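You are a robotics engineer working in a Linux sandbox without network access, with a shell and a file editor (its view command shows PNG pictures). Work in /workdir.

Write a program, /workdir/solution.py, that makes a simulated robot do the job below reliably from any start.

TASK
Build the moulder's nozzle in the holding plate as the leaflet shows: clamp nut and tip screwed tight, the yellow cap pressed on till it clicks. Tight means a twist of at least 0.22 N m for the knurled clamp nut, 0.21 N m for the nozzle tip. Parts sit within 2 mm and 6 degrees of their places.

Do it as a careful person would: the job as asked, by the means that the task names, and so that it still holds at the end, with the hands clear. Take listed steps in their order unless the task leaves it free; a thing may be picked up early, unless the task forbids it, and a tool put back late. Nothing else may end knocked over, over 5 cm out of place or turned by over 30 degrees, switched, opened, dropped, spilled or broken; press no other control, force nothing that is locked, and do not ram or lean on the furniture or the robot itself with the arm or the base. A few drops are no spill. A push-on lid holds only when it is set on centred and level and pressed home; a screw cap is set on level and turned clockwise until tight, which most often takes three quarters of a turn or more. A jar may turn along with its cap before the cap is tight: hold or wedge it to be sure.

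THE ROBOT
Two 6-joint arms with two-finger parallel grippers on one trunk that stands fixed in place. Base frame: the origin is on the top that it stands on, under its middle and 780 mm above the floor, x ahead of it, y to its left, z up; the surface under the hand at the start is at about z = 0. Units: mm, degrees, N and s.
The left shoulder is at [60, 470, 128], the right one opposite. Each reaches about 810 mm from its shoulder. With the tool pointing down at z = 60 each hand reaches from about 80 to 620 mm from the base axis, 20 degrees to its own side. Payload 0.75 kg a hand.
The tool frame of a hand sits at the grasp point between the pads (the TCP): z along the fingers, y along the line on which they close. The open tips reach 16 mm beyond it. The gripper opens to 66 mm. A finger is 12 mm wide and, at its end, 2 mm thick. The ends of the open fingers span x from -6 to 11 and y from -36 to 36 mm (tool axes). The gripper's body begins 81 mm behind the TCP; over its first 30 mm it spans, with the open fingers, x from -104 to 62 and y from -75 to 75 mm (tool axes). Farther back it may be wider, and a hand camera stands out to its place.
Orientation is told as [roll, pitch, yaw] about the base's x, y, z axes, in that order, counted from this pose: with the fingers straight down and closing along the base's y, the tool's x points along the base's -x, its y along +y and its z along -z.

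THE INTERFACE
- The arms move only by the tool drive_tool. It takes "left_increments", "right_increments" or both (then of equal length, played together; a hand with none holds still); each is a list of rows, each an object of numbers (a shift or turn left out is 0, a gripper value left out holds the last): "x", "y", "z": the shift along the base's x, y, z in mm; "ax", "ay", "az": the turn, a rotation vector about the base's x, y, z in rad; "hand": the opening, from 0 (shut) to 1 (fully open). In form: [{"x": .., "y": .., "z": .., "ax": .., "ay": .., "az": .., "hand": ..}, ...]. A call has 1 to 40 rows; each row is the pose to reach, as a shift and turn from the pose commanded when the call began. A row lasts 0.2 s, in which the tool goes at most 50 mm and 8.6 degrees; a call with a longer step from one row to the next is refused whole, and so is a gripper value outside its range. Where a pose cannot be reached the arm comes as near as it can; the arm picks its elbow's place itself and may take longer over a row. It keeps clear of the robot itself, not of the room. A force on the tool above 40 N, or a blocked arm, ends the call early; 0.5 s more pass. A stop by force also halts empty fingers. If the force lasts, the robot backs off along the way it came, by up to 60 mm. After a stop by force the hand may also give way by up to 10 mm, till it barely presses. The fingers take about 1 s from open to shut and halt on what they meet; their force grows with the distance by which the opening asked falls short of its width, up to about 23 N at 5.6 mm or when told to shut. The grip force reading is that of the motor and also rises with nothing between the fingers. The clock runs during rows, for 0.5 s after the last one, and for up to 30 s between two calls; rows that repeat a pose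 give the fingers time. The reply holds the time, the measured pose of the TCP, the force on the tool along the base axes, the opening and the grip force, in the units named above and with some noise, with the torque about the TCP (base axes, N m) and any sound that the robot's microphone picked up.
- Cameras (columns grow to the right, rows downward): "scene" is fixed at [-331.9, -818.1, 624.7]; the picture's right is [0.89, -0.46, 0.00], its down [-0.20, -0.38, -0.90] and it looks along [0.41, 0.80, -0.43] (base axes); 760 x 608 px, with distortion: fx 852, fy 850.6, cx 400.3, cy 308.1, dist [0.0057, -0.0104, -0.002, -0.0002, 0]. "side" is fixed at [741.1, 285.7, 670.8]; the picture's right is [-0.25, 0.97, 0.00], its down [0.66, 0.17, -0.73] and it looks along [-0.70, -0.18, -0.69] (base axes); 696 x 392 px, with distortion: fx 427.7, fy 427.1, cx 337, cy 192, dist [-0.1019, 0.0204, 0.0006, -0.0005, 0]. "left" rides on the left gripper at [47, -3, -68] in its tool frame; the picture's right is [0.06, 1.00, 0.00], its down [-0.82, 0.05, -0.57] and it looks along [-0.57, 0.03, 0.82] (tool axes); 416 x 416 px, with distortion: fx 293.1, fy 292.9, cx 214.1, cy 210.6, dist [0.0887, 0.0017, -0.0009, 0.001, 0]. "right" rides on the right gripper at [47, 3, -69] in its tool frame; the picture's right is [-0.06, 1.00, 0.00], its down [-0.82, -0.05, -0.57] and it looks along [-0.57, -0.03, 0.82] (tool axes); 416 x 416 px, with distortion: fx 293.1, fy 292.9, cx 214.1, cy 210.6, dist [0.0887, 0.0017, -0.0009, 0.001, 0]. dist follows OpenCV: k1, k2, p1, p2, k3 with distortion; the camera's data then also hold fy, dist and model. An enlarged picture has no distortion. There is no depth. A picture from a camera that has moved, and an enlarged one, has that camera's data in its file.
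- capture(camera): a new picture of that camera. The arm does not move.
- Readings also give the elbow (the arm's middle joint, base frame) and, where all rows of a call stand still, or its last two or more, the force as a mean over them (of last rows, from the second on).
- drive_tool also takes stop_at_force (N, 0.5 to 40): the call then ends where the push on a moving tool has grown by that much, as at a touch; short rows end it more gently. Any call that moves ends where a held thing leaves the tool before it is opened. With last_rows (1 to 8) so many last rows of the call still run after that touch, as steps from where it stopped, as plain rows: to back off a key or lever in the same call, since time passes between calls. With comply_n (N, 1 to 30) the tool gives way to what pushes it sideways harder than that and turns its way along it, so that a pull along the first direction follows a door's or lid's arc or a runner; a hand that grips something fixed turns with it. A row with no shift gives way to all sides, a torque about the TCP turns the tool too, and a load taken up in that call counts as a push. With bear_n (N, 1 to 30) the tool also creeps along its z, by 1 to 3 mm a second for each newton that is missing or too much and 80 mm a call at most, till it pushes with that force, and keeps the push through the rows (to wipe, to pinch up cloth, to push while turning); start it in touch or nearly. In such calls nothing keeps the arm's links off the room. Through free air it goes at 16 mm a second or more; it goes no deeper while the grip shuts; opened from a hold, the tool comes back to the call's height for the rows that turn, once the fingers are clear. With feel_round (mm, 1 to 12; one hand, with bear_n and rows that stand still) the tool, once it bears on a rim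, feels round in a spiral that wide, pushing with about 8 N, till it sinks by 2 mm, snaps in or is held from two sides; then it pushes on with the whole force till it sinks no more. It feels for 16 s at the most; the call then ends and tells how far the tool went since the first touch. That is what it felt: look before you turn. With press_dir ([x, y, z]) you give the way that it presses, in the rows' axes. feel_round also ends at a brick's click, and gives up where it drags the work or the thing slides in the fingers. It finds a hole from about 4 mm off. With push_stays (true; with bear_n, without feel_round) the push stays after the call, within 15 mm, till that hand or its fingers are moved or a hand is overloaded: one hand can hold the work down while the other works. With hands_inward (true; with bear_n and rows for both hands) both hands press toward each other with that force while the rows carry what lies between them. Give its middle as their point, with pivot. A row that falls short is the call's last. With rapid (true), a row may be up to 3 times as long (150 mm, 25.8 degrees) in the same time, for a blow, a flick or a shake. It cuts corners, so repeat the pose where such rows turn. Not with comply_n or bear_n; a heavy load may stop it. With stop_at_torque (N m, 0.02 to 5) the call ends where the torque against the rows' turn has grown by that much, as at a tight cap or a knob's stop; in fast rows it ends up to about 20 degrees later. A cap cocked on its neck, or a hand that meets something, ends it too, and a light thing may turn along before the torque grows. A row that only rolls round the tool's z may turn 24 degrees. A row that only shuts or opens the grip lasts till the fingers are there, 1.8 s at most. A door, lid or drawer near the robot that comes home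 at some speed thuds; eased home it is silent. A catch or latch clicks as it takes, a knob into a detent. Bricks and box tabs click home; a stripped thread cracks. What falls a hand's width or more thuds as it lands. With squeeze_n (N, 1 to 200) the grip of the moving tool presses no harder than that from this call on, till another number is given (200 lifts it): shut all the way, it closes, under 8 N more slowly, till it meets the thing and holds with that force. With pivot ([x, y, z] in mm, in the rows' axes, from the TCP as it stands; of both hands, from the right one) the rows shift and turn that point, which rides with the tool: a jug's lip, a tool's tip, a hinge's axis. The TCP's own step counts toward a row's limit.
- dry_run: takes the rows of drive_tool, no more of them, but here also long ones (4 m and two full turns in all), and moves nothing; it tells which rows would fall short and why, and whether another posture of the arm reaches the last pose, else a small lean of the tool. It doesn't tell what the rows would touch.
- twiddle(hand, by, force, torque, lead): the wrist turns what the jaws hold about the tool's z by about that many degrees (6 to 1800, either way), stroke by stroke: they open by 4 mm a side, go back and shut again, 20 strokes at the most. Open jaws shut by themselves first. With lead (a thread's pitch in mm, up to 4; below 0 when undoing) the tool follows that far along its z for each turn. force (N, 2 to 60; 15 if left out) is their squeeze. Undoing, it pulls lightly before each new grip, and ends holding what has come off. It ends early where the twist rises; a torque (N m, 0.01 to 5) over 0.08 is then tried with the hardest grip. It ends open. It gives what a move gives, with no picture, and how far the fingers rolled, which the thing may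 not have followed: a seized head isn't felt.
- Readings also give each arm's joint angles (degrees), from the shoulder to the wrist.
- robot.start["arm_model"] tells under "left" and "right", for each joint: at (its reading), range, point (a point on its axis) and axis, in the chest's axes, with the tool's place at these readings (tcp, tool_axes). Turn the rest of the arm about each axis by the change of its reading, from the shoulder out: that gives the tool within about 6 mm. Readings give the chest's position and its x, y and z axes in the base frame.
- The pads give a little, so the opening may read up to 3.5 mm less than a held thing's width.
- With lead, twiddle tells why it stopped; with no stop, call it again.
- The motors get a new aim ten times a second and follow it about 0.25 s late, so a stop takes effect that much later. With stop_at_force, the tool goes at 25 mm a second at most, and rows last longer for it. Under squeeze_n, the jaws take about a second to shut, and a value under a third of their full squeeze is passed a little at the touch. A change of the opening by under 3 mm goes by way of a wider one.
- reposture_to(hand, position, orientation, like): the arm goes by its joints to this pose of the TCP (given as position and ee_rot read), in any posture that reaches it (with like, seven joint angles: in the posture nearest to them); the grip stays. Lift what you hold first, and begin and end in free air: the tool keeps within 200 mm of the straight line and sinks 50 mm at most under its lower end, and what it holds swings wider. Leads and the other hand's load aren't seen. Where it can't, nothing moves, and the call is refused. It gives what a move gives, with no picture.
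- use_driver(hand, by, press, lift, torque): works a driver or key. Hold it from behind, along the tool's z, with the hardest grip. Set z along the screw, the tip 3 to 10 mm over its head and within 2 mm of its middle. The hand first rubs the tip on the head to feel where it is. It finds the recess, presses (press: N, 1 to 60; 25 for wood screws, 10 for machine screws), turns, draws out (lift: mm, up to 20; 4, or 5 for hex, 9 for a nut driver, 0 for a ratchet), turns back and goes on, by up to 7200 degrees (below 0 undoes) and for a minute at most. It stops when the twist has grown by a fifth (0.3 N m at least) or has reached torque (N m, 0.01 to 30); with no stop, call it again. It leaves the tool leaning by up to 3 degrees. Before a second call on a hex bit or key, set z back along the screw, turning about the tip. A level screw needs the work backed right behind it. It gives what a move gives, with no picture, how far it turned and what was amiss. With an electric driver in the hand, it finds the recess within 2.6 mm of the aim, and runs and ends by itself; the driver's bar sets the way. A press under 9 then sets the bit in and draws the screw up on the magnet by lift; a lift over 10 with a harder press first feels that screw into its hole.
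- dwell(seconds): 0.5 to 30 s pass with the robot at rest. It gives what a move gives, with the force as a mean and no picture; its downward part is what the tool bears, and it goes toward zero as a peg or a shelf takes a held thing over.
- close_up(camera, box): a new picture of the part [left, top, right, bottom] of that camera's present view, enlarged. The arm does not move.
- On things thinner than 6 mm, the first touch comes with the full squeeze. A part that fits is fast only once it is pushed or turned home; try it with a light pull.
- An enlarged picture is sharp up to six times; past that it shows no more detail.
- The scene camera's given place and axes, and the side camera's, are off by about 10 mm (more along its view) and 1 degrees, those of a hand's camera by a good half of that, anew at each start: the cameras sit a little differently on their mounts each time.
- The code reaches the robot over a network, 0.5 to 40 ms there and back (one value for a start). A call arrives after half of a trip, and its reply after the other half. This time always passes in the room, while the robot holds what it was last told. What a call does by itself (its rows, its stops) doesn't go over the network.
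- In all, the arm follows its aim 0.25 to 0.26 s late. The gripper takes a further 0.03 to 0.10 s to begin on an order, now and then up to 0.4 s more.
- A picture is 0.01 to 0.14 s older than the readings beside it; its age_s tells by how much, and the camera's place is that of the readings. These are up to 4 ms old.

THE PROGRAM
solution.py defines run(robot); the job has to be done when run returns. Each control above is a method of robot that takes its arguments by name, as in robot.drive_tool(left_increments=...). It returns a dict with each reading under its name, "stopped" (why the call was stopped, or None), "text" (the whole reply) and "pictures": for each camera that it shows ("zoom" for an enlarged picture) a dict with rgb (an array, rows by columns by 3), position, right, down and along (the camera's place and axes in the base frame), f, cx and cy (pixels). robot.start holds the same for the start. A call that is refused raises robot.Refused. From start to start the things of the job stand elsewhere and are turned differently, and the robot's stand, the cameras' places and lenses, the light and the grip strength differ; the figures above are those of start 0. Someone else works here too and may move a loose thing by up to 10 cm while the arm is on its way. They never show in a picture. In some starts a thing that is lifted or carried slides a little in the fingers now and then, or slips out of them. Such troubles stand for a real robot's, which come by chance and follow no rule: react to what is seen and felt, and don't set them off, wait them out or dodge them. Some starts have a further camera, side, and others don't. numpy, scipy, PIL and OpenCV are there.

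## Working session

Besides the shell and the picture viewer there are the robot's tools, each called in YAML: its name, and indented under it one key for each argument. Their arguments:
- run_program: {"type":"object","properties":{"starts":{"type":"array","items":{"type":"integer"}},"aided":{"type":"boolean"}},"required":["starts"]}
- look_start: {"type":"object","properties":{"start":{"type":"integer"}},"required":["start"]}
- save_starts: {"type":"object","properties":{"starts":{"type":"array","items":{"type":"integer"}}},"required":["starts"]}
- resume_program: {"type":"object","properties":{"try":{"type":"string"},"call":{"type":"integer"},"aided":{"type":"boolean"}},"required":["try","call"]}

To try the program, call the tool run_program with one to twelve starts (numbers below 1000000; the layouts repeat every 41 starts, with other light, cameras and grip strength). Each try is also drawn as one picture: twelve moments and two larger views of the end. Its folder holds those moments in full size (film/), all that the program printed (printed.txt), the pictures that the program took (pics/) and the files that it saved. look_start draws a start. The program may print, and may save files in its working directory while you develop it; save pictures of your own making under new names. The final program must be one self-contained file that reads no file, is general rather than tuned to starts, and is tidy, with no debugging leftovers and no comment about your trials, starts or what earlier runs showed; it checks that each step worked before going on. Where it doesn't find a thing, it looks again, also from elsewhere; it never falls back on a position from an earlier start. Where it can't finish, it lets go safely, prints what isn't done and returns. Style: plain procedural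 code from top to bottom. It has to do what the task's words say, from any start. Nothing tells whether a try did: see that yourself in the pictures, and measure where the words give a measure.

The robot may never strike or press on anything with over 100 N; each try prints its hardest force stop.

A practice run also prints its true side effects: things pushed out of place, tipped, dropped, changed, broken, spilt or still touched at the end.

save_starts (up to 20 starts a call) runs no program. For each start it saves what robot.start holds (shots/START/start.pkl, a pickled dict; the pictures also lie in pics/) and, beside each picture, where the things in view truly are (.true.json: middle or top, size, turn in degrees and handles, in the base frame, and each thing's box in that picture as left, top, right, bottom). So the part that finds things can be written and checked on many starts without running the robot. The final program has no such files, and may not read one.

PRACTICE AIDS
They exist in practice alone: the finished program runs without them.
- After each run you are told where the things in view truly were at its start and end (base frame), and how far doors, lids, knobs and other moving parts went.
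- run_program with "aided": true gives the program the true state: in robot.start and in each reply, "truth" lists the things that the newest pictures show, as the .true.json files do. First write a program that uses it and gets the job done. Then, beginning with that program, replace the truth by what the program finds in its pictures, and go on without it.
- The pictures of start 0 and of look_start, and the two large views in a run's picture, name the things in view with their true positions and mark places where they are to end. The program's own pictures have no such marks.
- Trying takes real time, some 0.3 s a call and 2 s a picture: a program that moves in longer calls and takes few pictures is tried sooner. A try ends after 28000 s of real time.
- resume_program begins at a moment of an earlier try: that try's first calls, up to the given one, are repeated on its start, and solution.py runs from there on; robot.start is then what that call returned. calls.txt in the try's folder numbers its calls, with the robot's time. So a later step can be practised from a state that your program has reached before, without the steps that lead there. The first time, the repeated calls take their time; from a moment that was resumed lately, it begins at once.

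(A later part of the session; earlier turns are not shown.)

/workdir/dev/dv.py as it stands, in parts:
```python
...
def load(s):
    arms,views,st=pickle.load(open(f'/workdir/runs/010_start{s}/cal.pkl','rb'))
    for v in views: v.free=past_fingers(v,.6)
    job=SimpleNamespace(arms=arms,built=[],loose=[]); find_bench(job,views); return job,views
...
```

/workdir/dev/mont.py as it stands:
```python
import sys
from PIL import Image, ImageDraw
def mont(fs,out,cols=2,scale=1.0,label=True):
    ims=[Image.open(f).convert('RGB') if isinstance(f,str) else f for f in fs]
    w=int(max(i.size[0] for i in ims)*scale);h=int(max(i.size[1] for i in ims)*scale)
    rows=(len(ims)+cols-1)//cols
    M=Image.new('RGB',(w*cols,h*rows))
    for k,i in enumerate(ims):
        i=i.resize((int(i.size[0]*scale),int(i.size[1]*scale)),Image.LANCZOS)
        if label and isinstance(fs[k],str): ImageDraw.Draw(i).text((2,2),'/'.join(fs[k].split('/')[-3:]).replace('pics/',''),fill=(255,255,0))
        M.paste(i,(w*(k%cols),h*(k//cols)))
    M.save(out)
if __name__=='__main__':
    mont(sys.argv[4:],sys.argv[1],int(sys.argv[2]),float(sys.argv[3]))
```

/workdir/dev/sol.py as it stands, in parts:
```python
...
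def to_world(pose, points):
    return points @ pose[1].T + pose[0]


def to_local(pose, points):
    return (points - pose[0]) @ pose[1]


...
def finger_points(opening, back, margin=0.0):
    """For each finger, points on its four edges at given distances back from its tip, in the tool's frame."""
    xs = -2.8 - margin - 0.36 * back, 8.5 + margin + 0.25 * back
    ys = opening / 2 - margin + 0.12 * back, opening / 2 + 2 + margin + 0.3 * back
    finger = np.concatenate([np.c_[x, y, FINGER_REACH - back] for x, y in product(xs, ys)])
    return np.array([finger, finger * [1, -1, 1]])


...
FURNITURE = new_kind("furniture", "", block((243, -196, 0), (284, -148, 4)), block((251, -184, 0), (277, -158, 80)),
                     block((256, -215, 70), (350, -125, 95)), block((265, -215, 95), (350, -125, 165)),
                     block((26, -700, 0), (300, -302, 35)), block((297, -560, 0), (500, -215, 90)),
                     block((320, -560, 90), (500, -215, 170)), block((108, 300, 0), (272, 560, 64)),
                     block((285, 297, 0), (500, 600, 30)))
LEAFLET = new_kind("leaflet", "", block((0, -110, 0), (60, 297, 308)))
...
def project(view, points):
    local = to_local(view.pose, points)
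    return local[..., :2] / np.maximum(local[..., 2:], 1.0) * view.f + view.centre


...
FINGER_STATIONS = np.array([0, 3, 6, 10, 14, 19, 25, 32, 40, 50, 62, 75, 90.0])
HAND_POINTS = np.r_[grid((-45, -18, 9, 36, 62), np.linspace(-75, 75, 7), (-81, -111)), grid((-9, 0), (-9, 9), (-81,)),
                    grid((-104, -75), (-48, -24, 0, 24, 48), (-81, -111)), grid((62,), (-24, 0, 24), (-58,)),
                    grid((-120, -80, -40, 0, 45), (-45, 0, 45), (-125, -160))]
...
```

View /workdir/dev/m1.png

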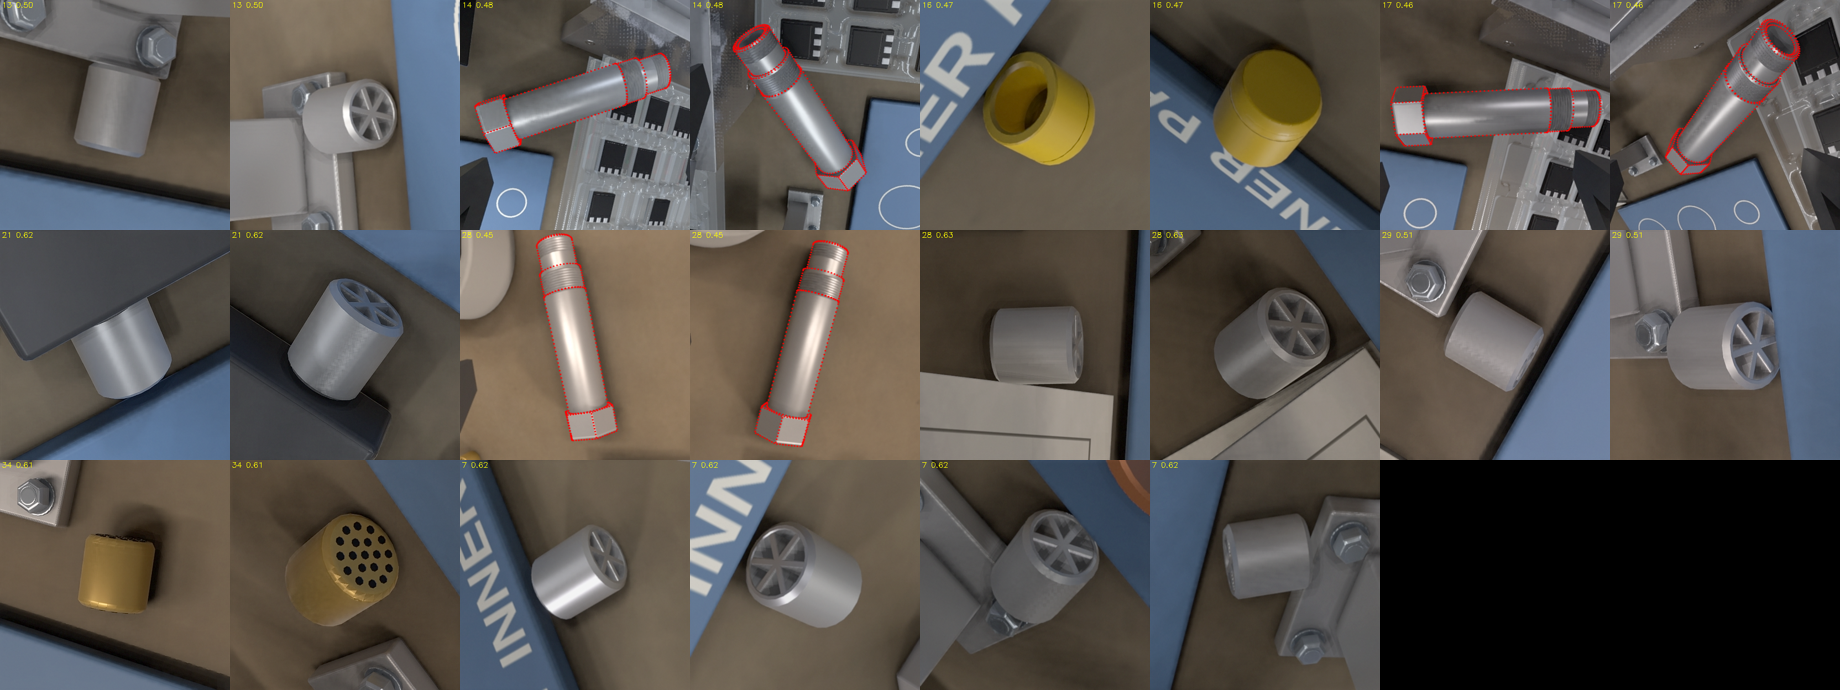

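```bash
cd /workdir/dev
cat > q2.py <<'E'
from dv import *
job,views,extra=pickle.load(open('../runs/019_start7/job.pkl','rb')); ims=[]
for i in eval(sys.argv[1]):
    v=extra[i]; sc=1.5; im=cv2.resize(np.uint8(255*(v.rgb/255)**.55),None,fx=sc,fy=sc,interpolation=cv2.INTER_CUBIC)
    for j,(pc,pose) in enumerate([(p,job.mats.pose) for p in FURNITURE.pieces]+[(LEAFLET.pieces[0],job.fixed[1].pose)]):
        C=to_world(pose,np.array(list(product(*pc.box.T)))); L=np.array(list(product(*pc.box.T)))
        for a,b in combinations(range(8),2):
            if np.count_nonzero(L[a]-L[b])==1:
                p=np.linspace(C[a],C[b],30); p=p[to_local(v.pose,p)[:,2]>20]
                if len(p)>1: cv2.polylines(im,[((project(v,p)+.5)*sc).astype(np.int32)],False,[(255,0,0),(0,255,0),(255,255,0),(0,255,255),(255,0,255)][j%5],1,cv2.LINE_AA)
    cv2.putText(im,f'{i} {to_local(job.mats.pose,v.pose[0]).round()}',(3,15),0,.5,(255,255,255),1); ims.append(Image.fromarray(im))
mont(ims,'m1.png',3)
job,views,extra=pickle.load(open('../runs/019_start13/job.pkl','rb')); ims=[]
for v in extra:
    sc=1.2; im=cv2.resize(np.uint8(255*(v.rgb/255)**.55),None,fx=sc,fy=sc,interpolation=cv2.INTER_CUBIC)
    for P,c in ((finger_points(v.other[1],FINGER_STATIONS).reshape(-1,3),(255,0,0)),(HAND_POINTS[HAND_POINTS[:,2]>-100],(255,255,0)),(HAND_POINTS[HAND_POINTS[:,2]<-100],(0,255,255))):
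        for u in project(v,to_world(v.other[0],P))*sc: cv2.circle(im,tuple(int(x) for x in u),1,c,-1)
    ims.append(Image.fromarray(im))
mont(ims,'m2.png',3)
E
python3 q2.py "(0,1,2,4,6,7)"
```

```text
(no output)
```

View /workdir/dev/m1.png

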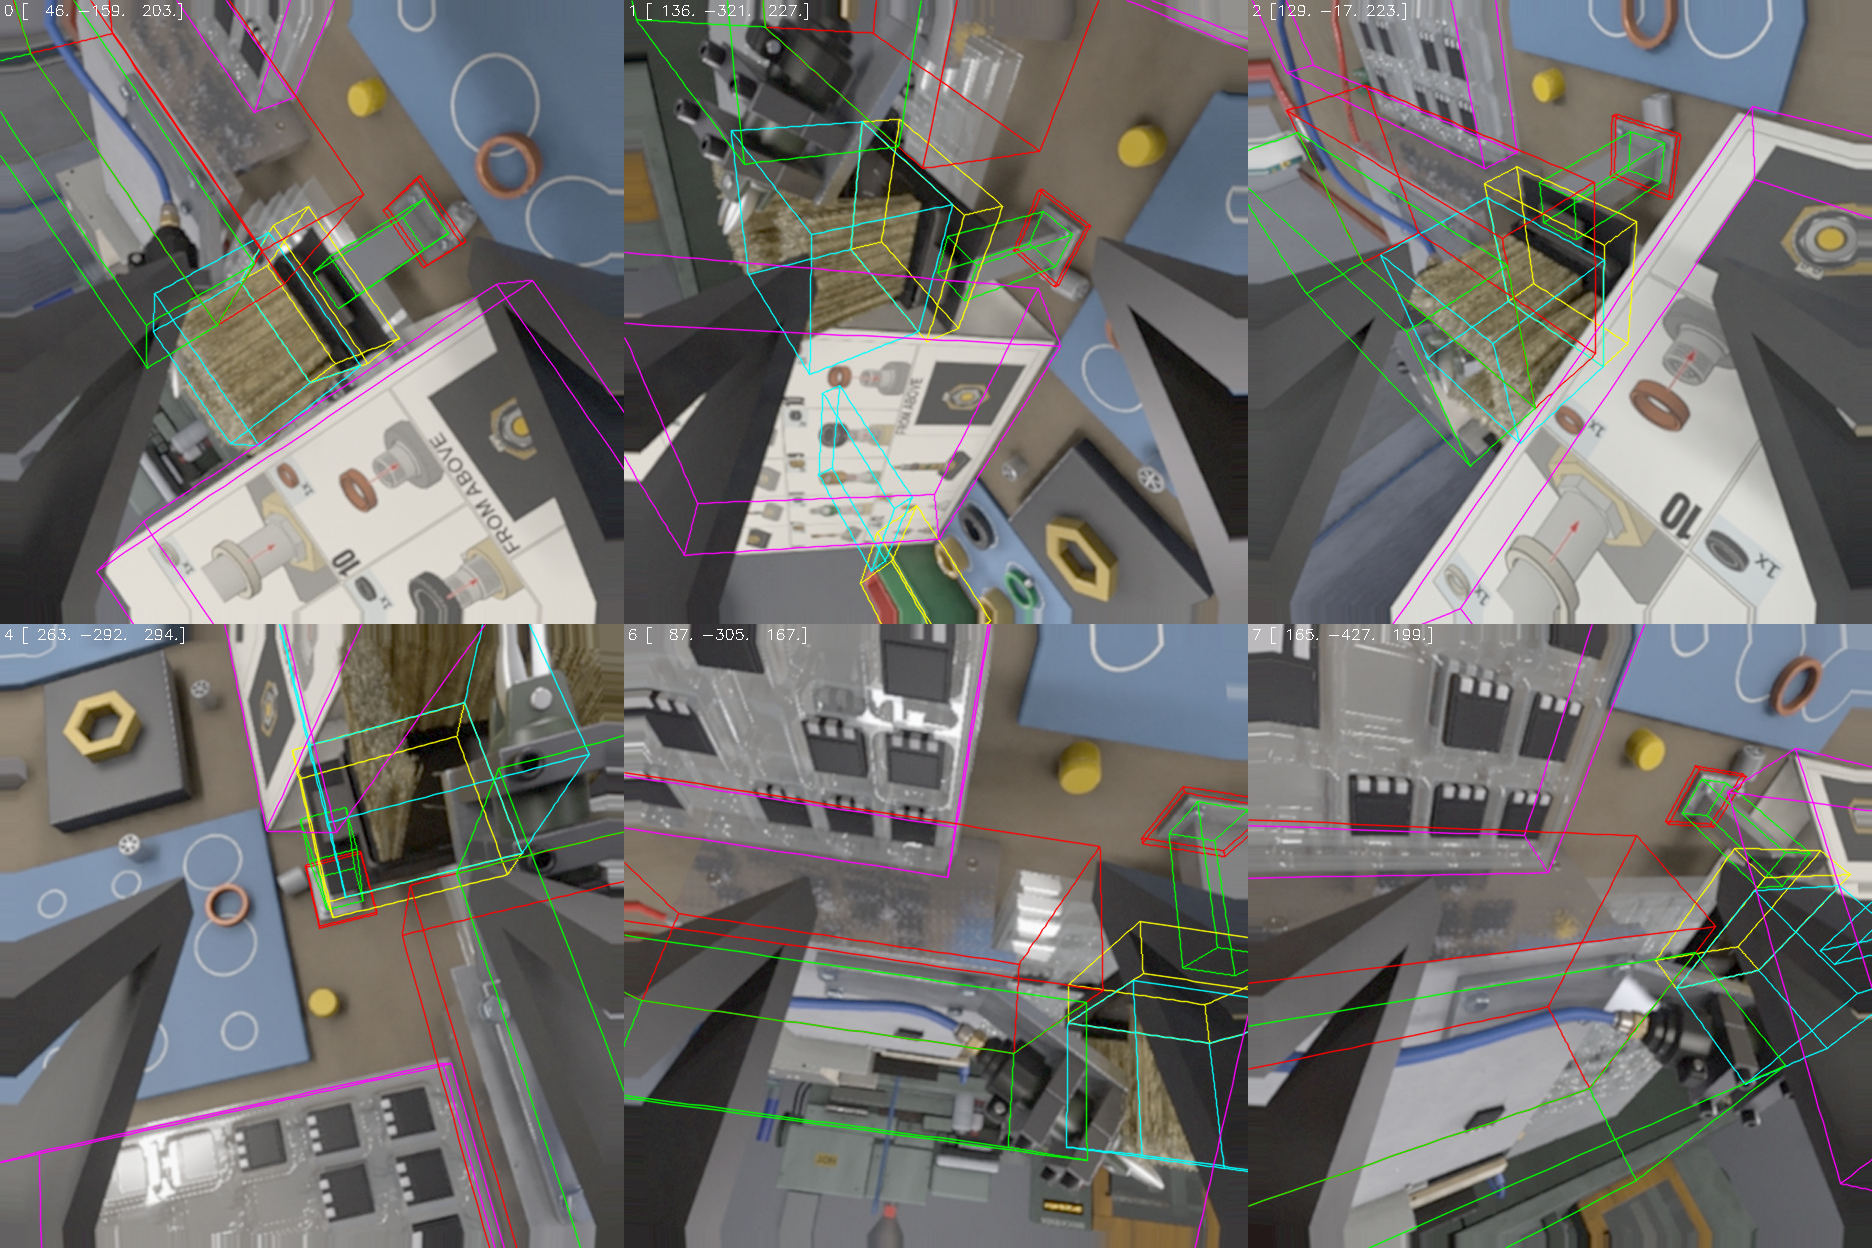

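View /workdir/dev/m2.png

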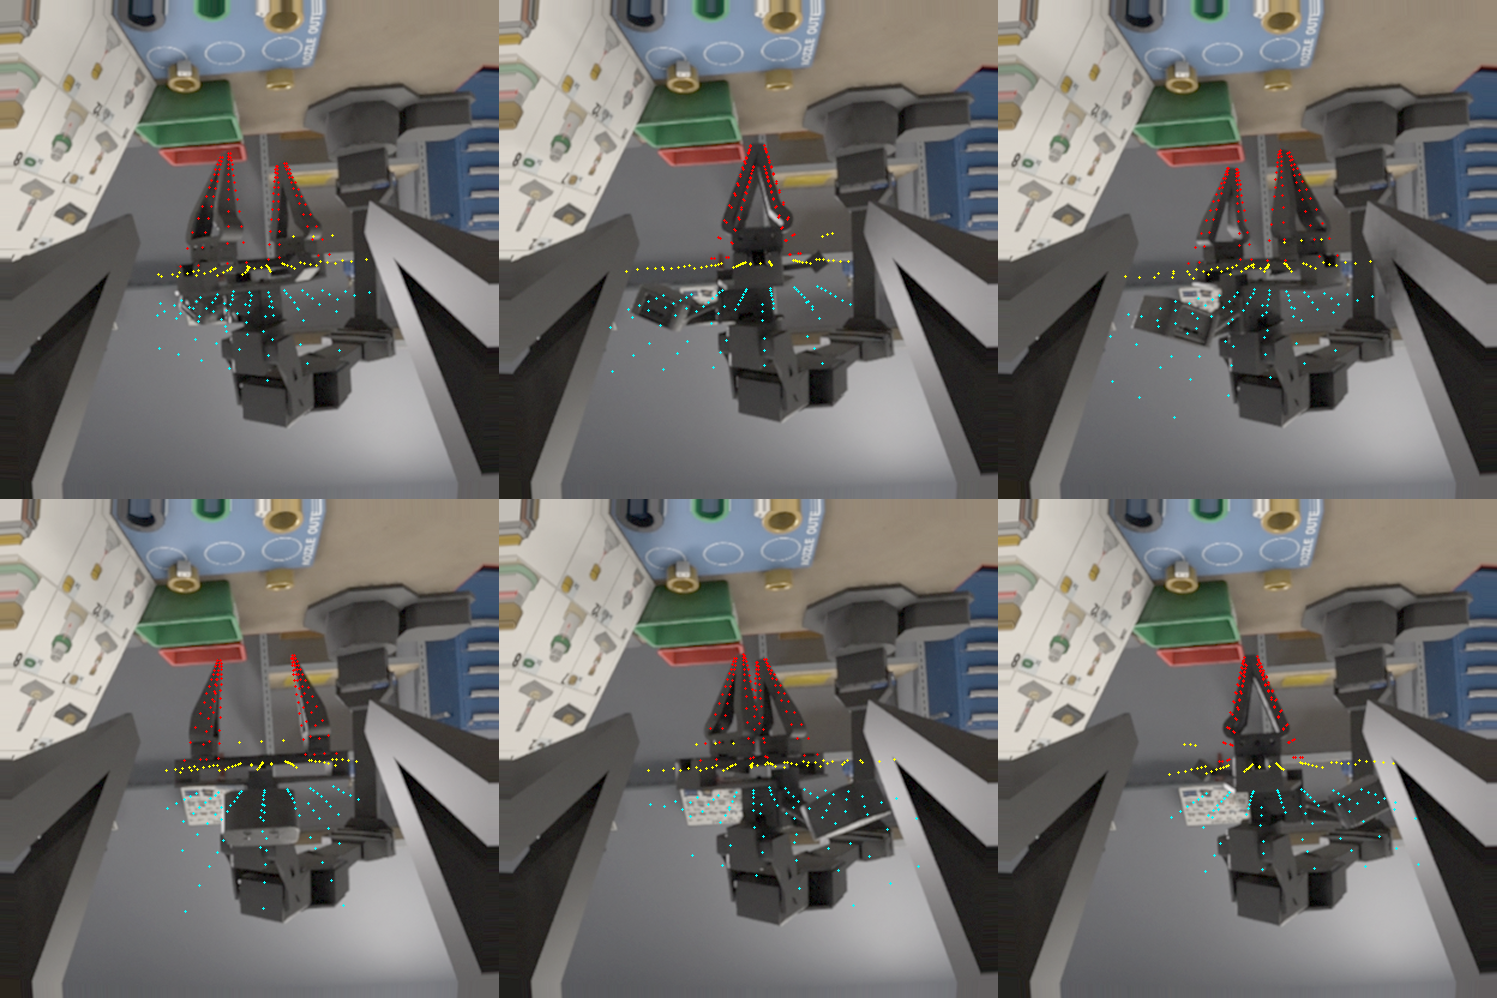

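```bash
cd /workdir && ls src dev && wc -l src/* && cat src/00* src/10_arm.py
```

```text
dev:
__pycache__
a.png
a.txt
b.txt
boxes.py
build.py
c1.py
c2.py
c3.py
c4.py
c5.py
c6.py
c7.py
c8.py
c9.py
closeups.pkl
cloud.npy
cols.pkl
dv.py
f1.py
fric.py
h.py
kin.py
lib0.py
m1.png
m2.png
meas.py
mont.py
p1.py
p2.py
poses.pkl
q1.py
q2.py
s1.py
s10.py
s11.py
s12.py
s2.py
s3.py
s4.py
s5.py
s6.py
s7.py
s8.py
s9.py
sol.py
stats.py
study.py
study2.py
study3.py
stviews.pkl
t_e1.py
t_e2.py
t_e3.py
t_e4.py
t_e5.py
t_f1.py
t_survey.py
truth.py
x.py

src:
10_arm.py
15_shapes.py
20_pictures.py
25_fitting.py
30_calibration.py
40_finding.py
50_moving.py
55_looking.py
60_planning.py
  278 src/10_arm.py
  152 src/15_shapes.py
   66 src/20_pictures.py
   89 src/25_fitting.py
   95 src/30_calibration.py
  161 src/40_finding.py
   84 src/50_moving.py
   72 src/55_looking.py
  125 src/60_planning.py
 1122 total
"""Build the moulder's mixing nozzle in its holding plate, as the leaflet shows.

The arms first calibrate themselves from their own pictures of the bench. Each part is then found
by fitting its drawing to the pictures, set upright if need be, fitted, and checked.
Lengths are in mm and angles in radians, unless a name says otherwise. A pose is (place, axes).
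"""
from itertools import combinations, product
from types import SimpleNamespace

import cv2
import numpy as np
from scipy.optimize import least_squares
from scipy.spatial.distance import cdist
from scipy.spatial.transform import Rotation

DEG = np.pi / 180
X, Y, Z = np.eye(3)
DOWN = np.diag([-1.0, 1.0, -1.0])
CHANCE = np.random.default_rng(0)

# ---------------------------------------------------------------- geometry


def unit(v):
    return v / (np.linalg.norm(v, axis=-1, keepdims=True) + 1e-12)


def length(v):
    return np.linalg.norm(v, axis=-1)


def turn(vector):
    """The rotation matrix of a rotation vector."""
    return cv2.Rodrigues(np.asarray(vector, float))[0]


def turn_between(axes_from, axes_to):
    return Rotation.from_matrix(axes_to @ axes_from.T).as_rotvec()


def angle_between(a, b):
    return np.arccos(np.clip(unit(a) @ unit(b), -1, 1))


def swing(a, b):
    """The smallest rotation that takes direction a to direction b."""
    return turn(unit(np.cross(a, b) + 1e-9 * X) * angle_between(a, b))


def wrap(angle, period=2 * np.pi):
    return (angle + period / 2) % period - period / 2


def heading(v):
    return np.arctan2(v[1], v[0])


def chain(a, b):
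    """Pose b, given in the frame a, as seen from outside."""
    return a[0] + a[1] @ b[0], a[1] @ b[1]


def inverse(pose):
    return -pose[0] @ pose[1], pose[1].T


def shifted(pose, shift):
    return pose[0] + shift, pose[1]


def to_world(pose, points):
    return points @ pose[1].T + pose[0]


def to_local(pose, points):
    return (points - pose[0]) @ pose[1]


def tilt(pose):
    return angle_between(pose[1][:, 2], Z)


def hand_axes(yaw, pitch=0.0):
    """Fingers down; a positive pitch turns the hand camera toward the vertical."""
    return turn(Z * yaw) @ turn(Y * pitch) @ DOWN


# ---------------------------------------------------------------- the arms

UPPER_ARM, FOREARM, HAND, ELBOW_BEND = 305.85, 300.0, 199.7, 11.227 * DEG
JOINT_LOW = np.array([-170, -100, 38, -115, 20, -168]) * DEG
JOINT_HIGH = np.array([170, 68, 165, 115, 123, 168]) * DEG
FULL_OPENING = 66.0
FINGER_REACH = 16.0


def finger_points(opening, back, margin=0.0):
    """For each finger, points on its four edges at given distances back from its tip, in the tool's frame."""
    xs = -2.8 - margin - 0.36 * back, 8.5 + margin + 0.25 * back
    ys = opening / 2 - margin + 0.12 * back, opening / 2 + 2 + margin + 0.3 * back
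    finger = np.concatenate([np.c_[x, y, FINGER_REACH - back] for x, y in product(xs, ys)])
    return np.array([finger, finger * [1, -1, 1]])


def arm_pose(arm, q):
    """The tool's pose at the given joint angles."""
    waist = turn(Z * q[0])
    forearm = waist @ turn(Y * (q[1] + q[2]))
    axes = forearm @ turn(Z * q[3]) @ turn(Y * q[4]) @ turn(Z * q[5])
    elbow = arm.shoulder + waist @ turn(Y * (q[1] + ELBOW_BEND))[:, 2] * UPPER_ARM
    return elbow + forearm[:, 2] * FOREARM + axes[:, 2] * HAND, axes


def arm_joints(arm, pose):
    """The joint angles of a pose; the elbow comes out straight if the pose is too far."""
    wrist = pose[0] - pose[1][:, 2] * HAND - arm.shoulder
    bend = np.arccos(np.clip((wrist @ wrist - UPPER_ARM ** 2 - FOREARM ** 2) / (2 * UPPER_ARM * FOREARM), -1, 1))
    lean = np.arctan2(length(wrist[:2]), wrist[2])
    lean -= np.arctan2(FOREARM * np.sin(bend), UPPER_ARM + FOREARM * np.cos(bend))
    m = (turn(Z * heading(wrist)) @ turn(Y * (lean + bend))).T @ pose[1]
    return np.array([heading(wrist), lean - ELBOW_BEND, bend + ELBOW_BEND, heading(m[:, 2]),
                     np.arccos(np.clip(m[2, 2], -1, 1)), np.arctan2(m[2, 1], -m[2, 0])])


def levers(q):
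    """How far out the wrist is from the shoulder and from the elbow, in metres."""
    fore = FOREARM * np.sin(q[1] + q[2])
    return np.array([UPPER_ARM * np.sin(q[1] + ELBOW_BEND) + fore, fore]) / 1000


def joint_error(errors, q):
    """What the joints truly have beyond their readings: six offsets, and sag at shoulder and elbow."""
    return errors[:6] + np.r_[0, errors[6:8] * (levers(q) - 0.3), 0, 0, 0]


def tool_pose(arm):
    return arm_pose(arm, arm.q + joint_error(arm.errors, arm.q))


def readings_for(arm, pose):
    q = arm_joints(arm, pose)
    return q - joint_error(arm.errors, q)


def joint_room(arm, pose):
    """How far the nearest joint is from its limit; negative where the pose is out of reach."""
    q = readings_for(arm, pose)
    return min((q - JOINT_LOW).min(), (JOINT_HIGH - q).min())


def friction(q):
    """By how much each moving joint trails its command."""
    return np.array([0.19, 0.05 + 1.6 * abs(levers(q)[0]), 0.4, 0.19, 0.23, 0.18]) * DEG


def take_readings(job, reply):
    job.reply = reply
    for arm in job.arms:
        axes = Rotation.from_euler("xyz", reply[arm.side + "_ee_rot"], degrees=True).as_matrix() @ DOWN
        arm.q = arm_joints(arm, (np.array(reply[arm.side + "_position"]), axes))
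        arm.opening = reply[arm.side + "_grip_width"]
        arm.force = np.array(reply[arm.side + "_force"])


def rows_through(arm, aims):
    """Rows that lead the command through the given joint angles, in steps that the robot accepts."""
    rows, last = [], arm.aim
    for aim in aims:
        a, b = arm_pose(arm, last), arm_pose(arm, aim)
        count = int(max(length(b[0] - a[0]) / 46, length(turn_between(a[1], b[1])) / (8.2 * DEG))) + 1
        rows += [last + (aim - last) * (k + 1) / count for k in range(count)]
        last = aim
    return rows


def play(job, aims, opening=None, **options):
    """Send each arm's command through its list of joint angles. Tells whether the rows ran to their end."""
    plans = [(arm, rows_through(arm, way)) for arm, way in aims]
    count = max(len(rows) for _, rows in plans)
    for first in range(0, count, 40):
        call = {}
        for arm, rows in plans:
            start = arm_pose(arm, arm.aim)
            call[arm.side + "_increments"] = []
            for k in range(first, min(first + 40, count)):
                arm.aim = rows[min(k, len(rows) - 1)]
                place, axes = arm_pose(arm, arm.aim)
                step = np.r_[place - start[0], turn_between(start[1], axes)].round(5)
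                row = dict(zip(("x", "y", "z", "ax", "ay", "az"), step.tolist()))
                if opening is not None:
                    row["hand"] = float(np.clip(opening / FULL_OPENING, 0, 1))
                call[arm.side + "_increments"].append(row)
        take_readings(job, job.robot.drive_tool(**call, **options))
        if job.reply["stopped"] or "out of reach" in job.reply["text"]:
            for arm, _ in plans:
                arm.aim = arm.q
            return False
    return True


def lead(arm, way):
    """Commands that run ahead of a way of joint angles by the joints' friction, and the last direction of each."""
    aims, reached, direction = [], arm.q.copy(), np.zeros(6)
    for q in way:
        moving = abs(q - reached) > 0.02 * DEG
        direction = np.where(moving, np.sign(q - reached), direction)
        reached = np.where(moving, q, reached)
        aims.append(q + direction * friction(q))
    return aims, direction


def follow(job, ways, rest=1, touching=False, **options):
    """Move arms along ways of joint angles. In free air, where they end tells where the command is."""
    led = [(arm, arm.q, *lead(arm, way)) for arm, way in ways]
    done = play(job, [(arm, aims + aims[-1:] * rest) for arm, _, aims, _ in led], **options)
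    for arm, before, _, direction in led:
        band = friction(arm.q)
        if done and not touching:
            moved = (arm.q - before) * direction > 0.12 * DEG
            arm.aim = np.where(moved, arm.q + direction * band, np.clip(arm.aim, arm.q - band, arm.q + band))
    return done


def straight_way(arm, a, b, pace):
    """Joint angles along the straight line between two poses, pace mm apart."""
    rotation = turn_between(a[1], b[1])
    count = int(max(length(b[0] - a[0]) / pace, length(rotation) / (7 * DEG))) + 1
    return [readings_for(arm, (a[0] + (b[0] - a[0]) * s, turn(rotation * s) @ a[1]))
            for s in np.arange(1, count + 1) / count]


def joint_way(arm, a, b):
    """Joint angles from a to b, easing in and out."""
    middle = arm_pose(arm, (a + b) / 2)
    ends = [arm_pose(arm, a), arm_pose(arm, b)]
    far = sum(length(end[0] - middle[0]) for end in ends)
    round_by = sum(length(turn_between(end[1], middle[1])) for end in ends)
    count = int(max(far / 38, round_by / (7.2 * DEG))) + 2
    steps = np.r_[0.5, np.ones(count - 2), 0.5]
    return [a + (b - a) * s for s in np.cumsum(steps) / steps.sum()]


def glide(job, arm, pose, pace=12.0, **options):
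    return follow(job, [(arm, straight_way(arm, tool_pose(arm), pose, pace))], **options)


def settle(job, arm, pose, away, within=(0.8, 2.0), point=Z * 10, tries=7):
    """Bring a point of the tool to its place, within so much across and along the way in.

    The joints stick and jump on small moves, so the hand backs away and comes in again with a better aim."""
    way = straight_way(arm, shifted(pose, away), pose, 3.5)
    first = readings_for(arm, shifted(pose, away))
    ahead = np.clip((way[-1] - first) / (0.5 * DEG), -1, 1) * friction(first)
    aims = np.array([first - ahead] + [q + ahead for q in way + way[-1:]])
    for k in range(tries + 1):
        miss = to_world(pose, point) - to_world(tool_pose(arm), point)
        if length(np.cross(miss, unit(away))) < within[0] + 0.06 * k and abs(miss @ unit(away)) < within[1] + 0.1 * k:
            arm.aim = arm.q + ahead if k else arm.aim
            return True
        if k:
            aims += 0.5 * (readings_for(arm, shifted(pose, miss)) - way[-1]) + 0.2 * (way[-1] - arm.q)
        if k == tries or not play(job, [(arm, aims)]):
            return False


def set_fingers(job, arm, opening, **options):
    return play(job, [(arm, [arm.aim])], opening=opening, **options)


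def new_arm(start, side):
    seen = start["pictures"][side]
    axes = Rotation.from_euler("xyz", start[side + "_ee_rot"], degrees=True).as_matrix() @ DOWN
    mount = chain(inverse((np.array(start[side + "_position"]), axes)), camera_pose(seen))
    shoulder = np.array(start["chest position"]) + start["arm_model"][side]["point"][1]
    return SimpleNamespace(side=side, shoulder=shoulder, errors=np.zeros(8), mount=mount, given_mount=mount, lens=seen,
                           holds=None)

cat: 'src/00*': No such file or directory
```

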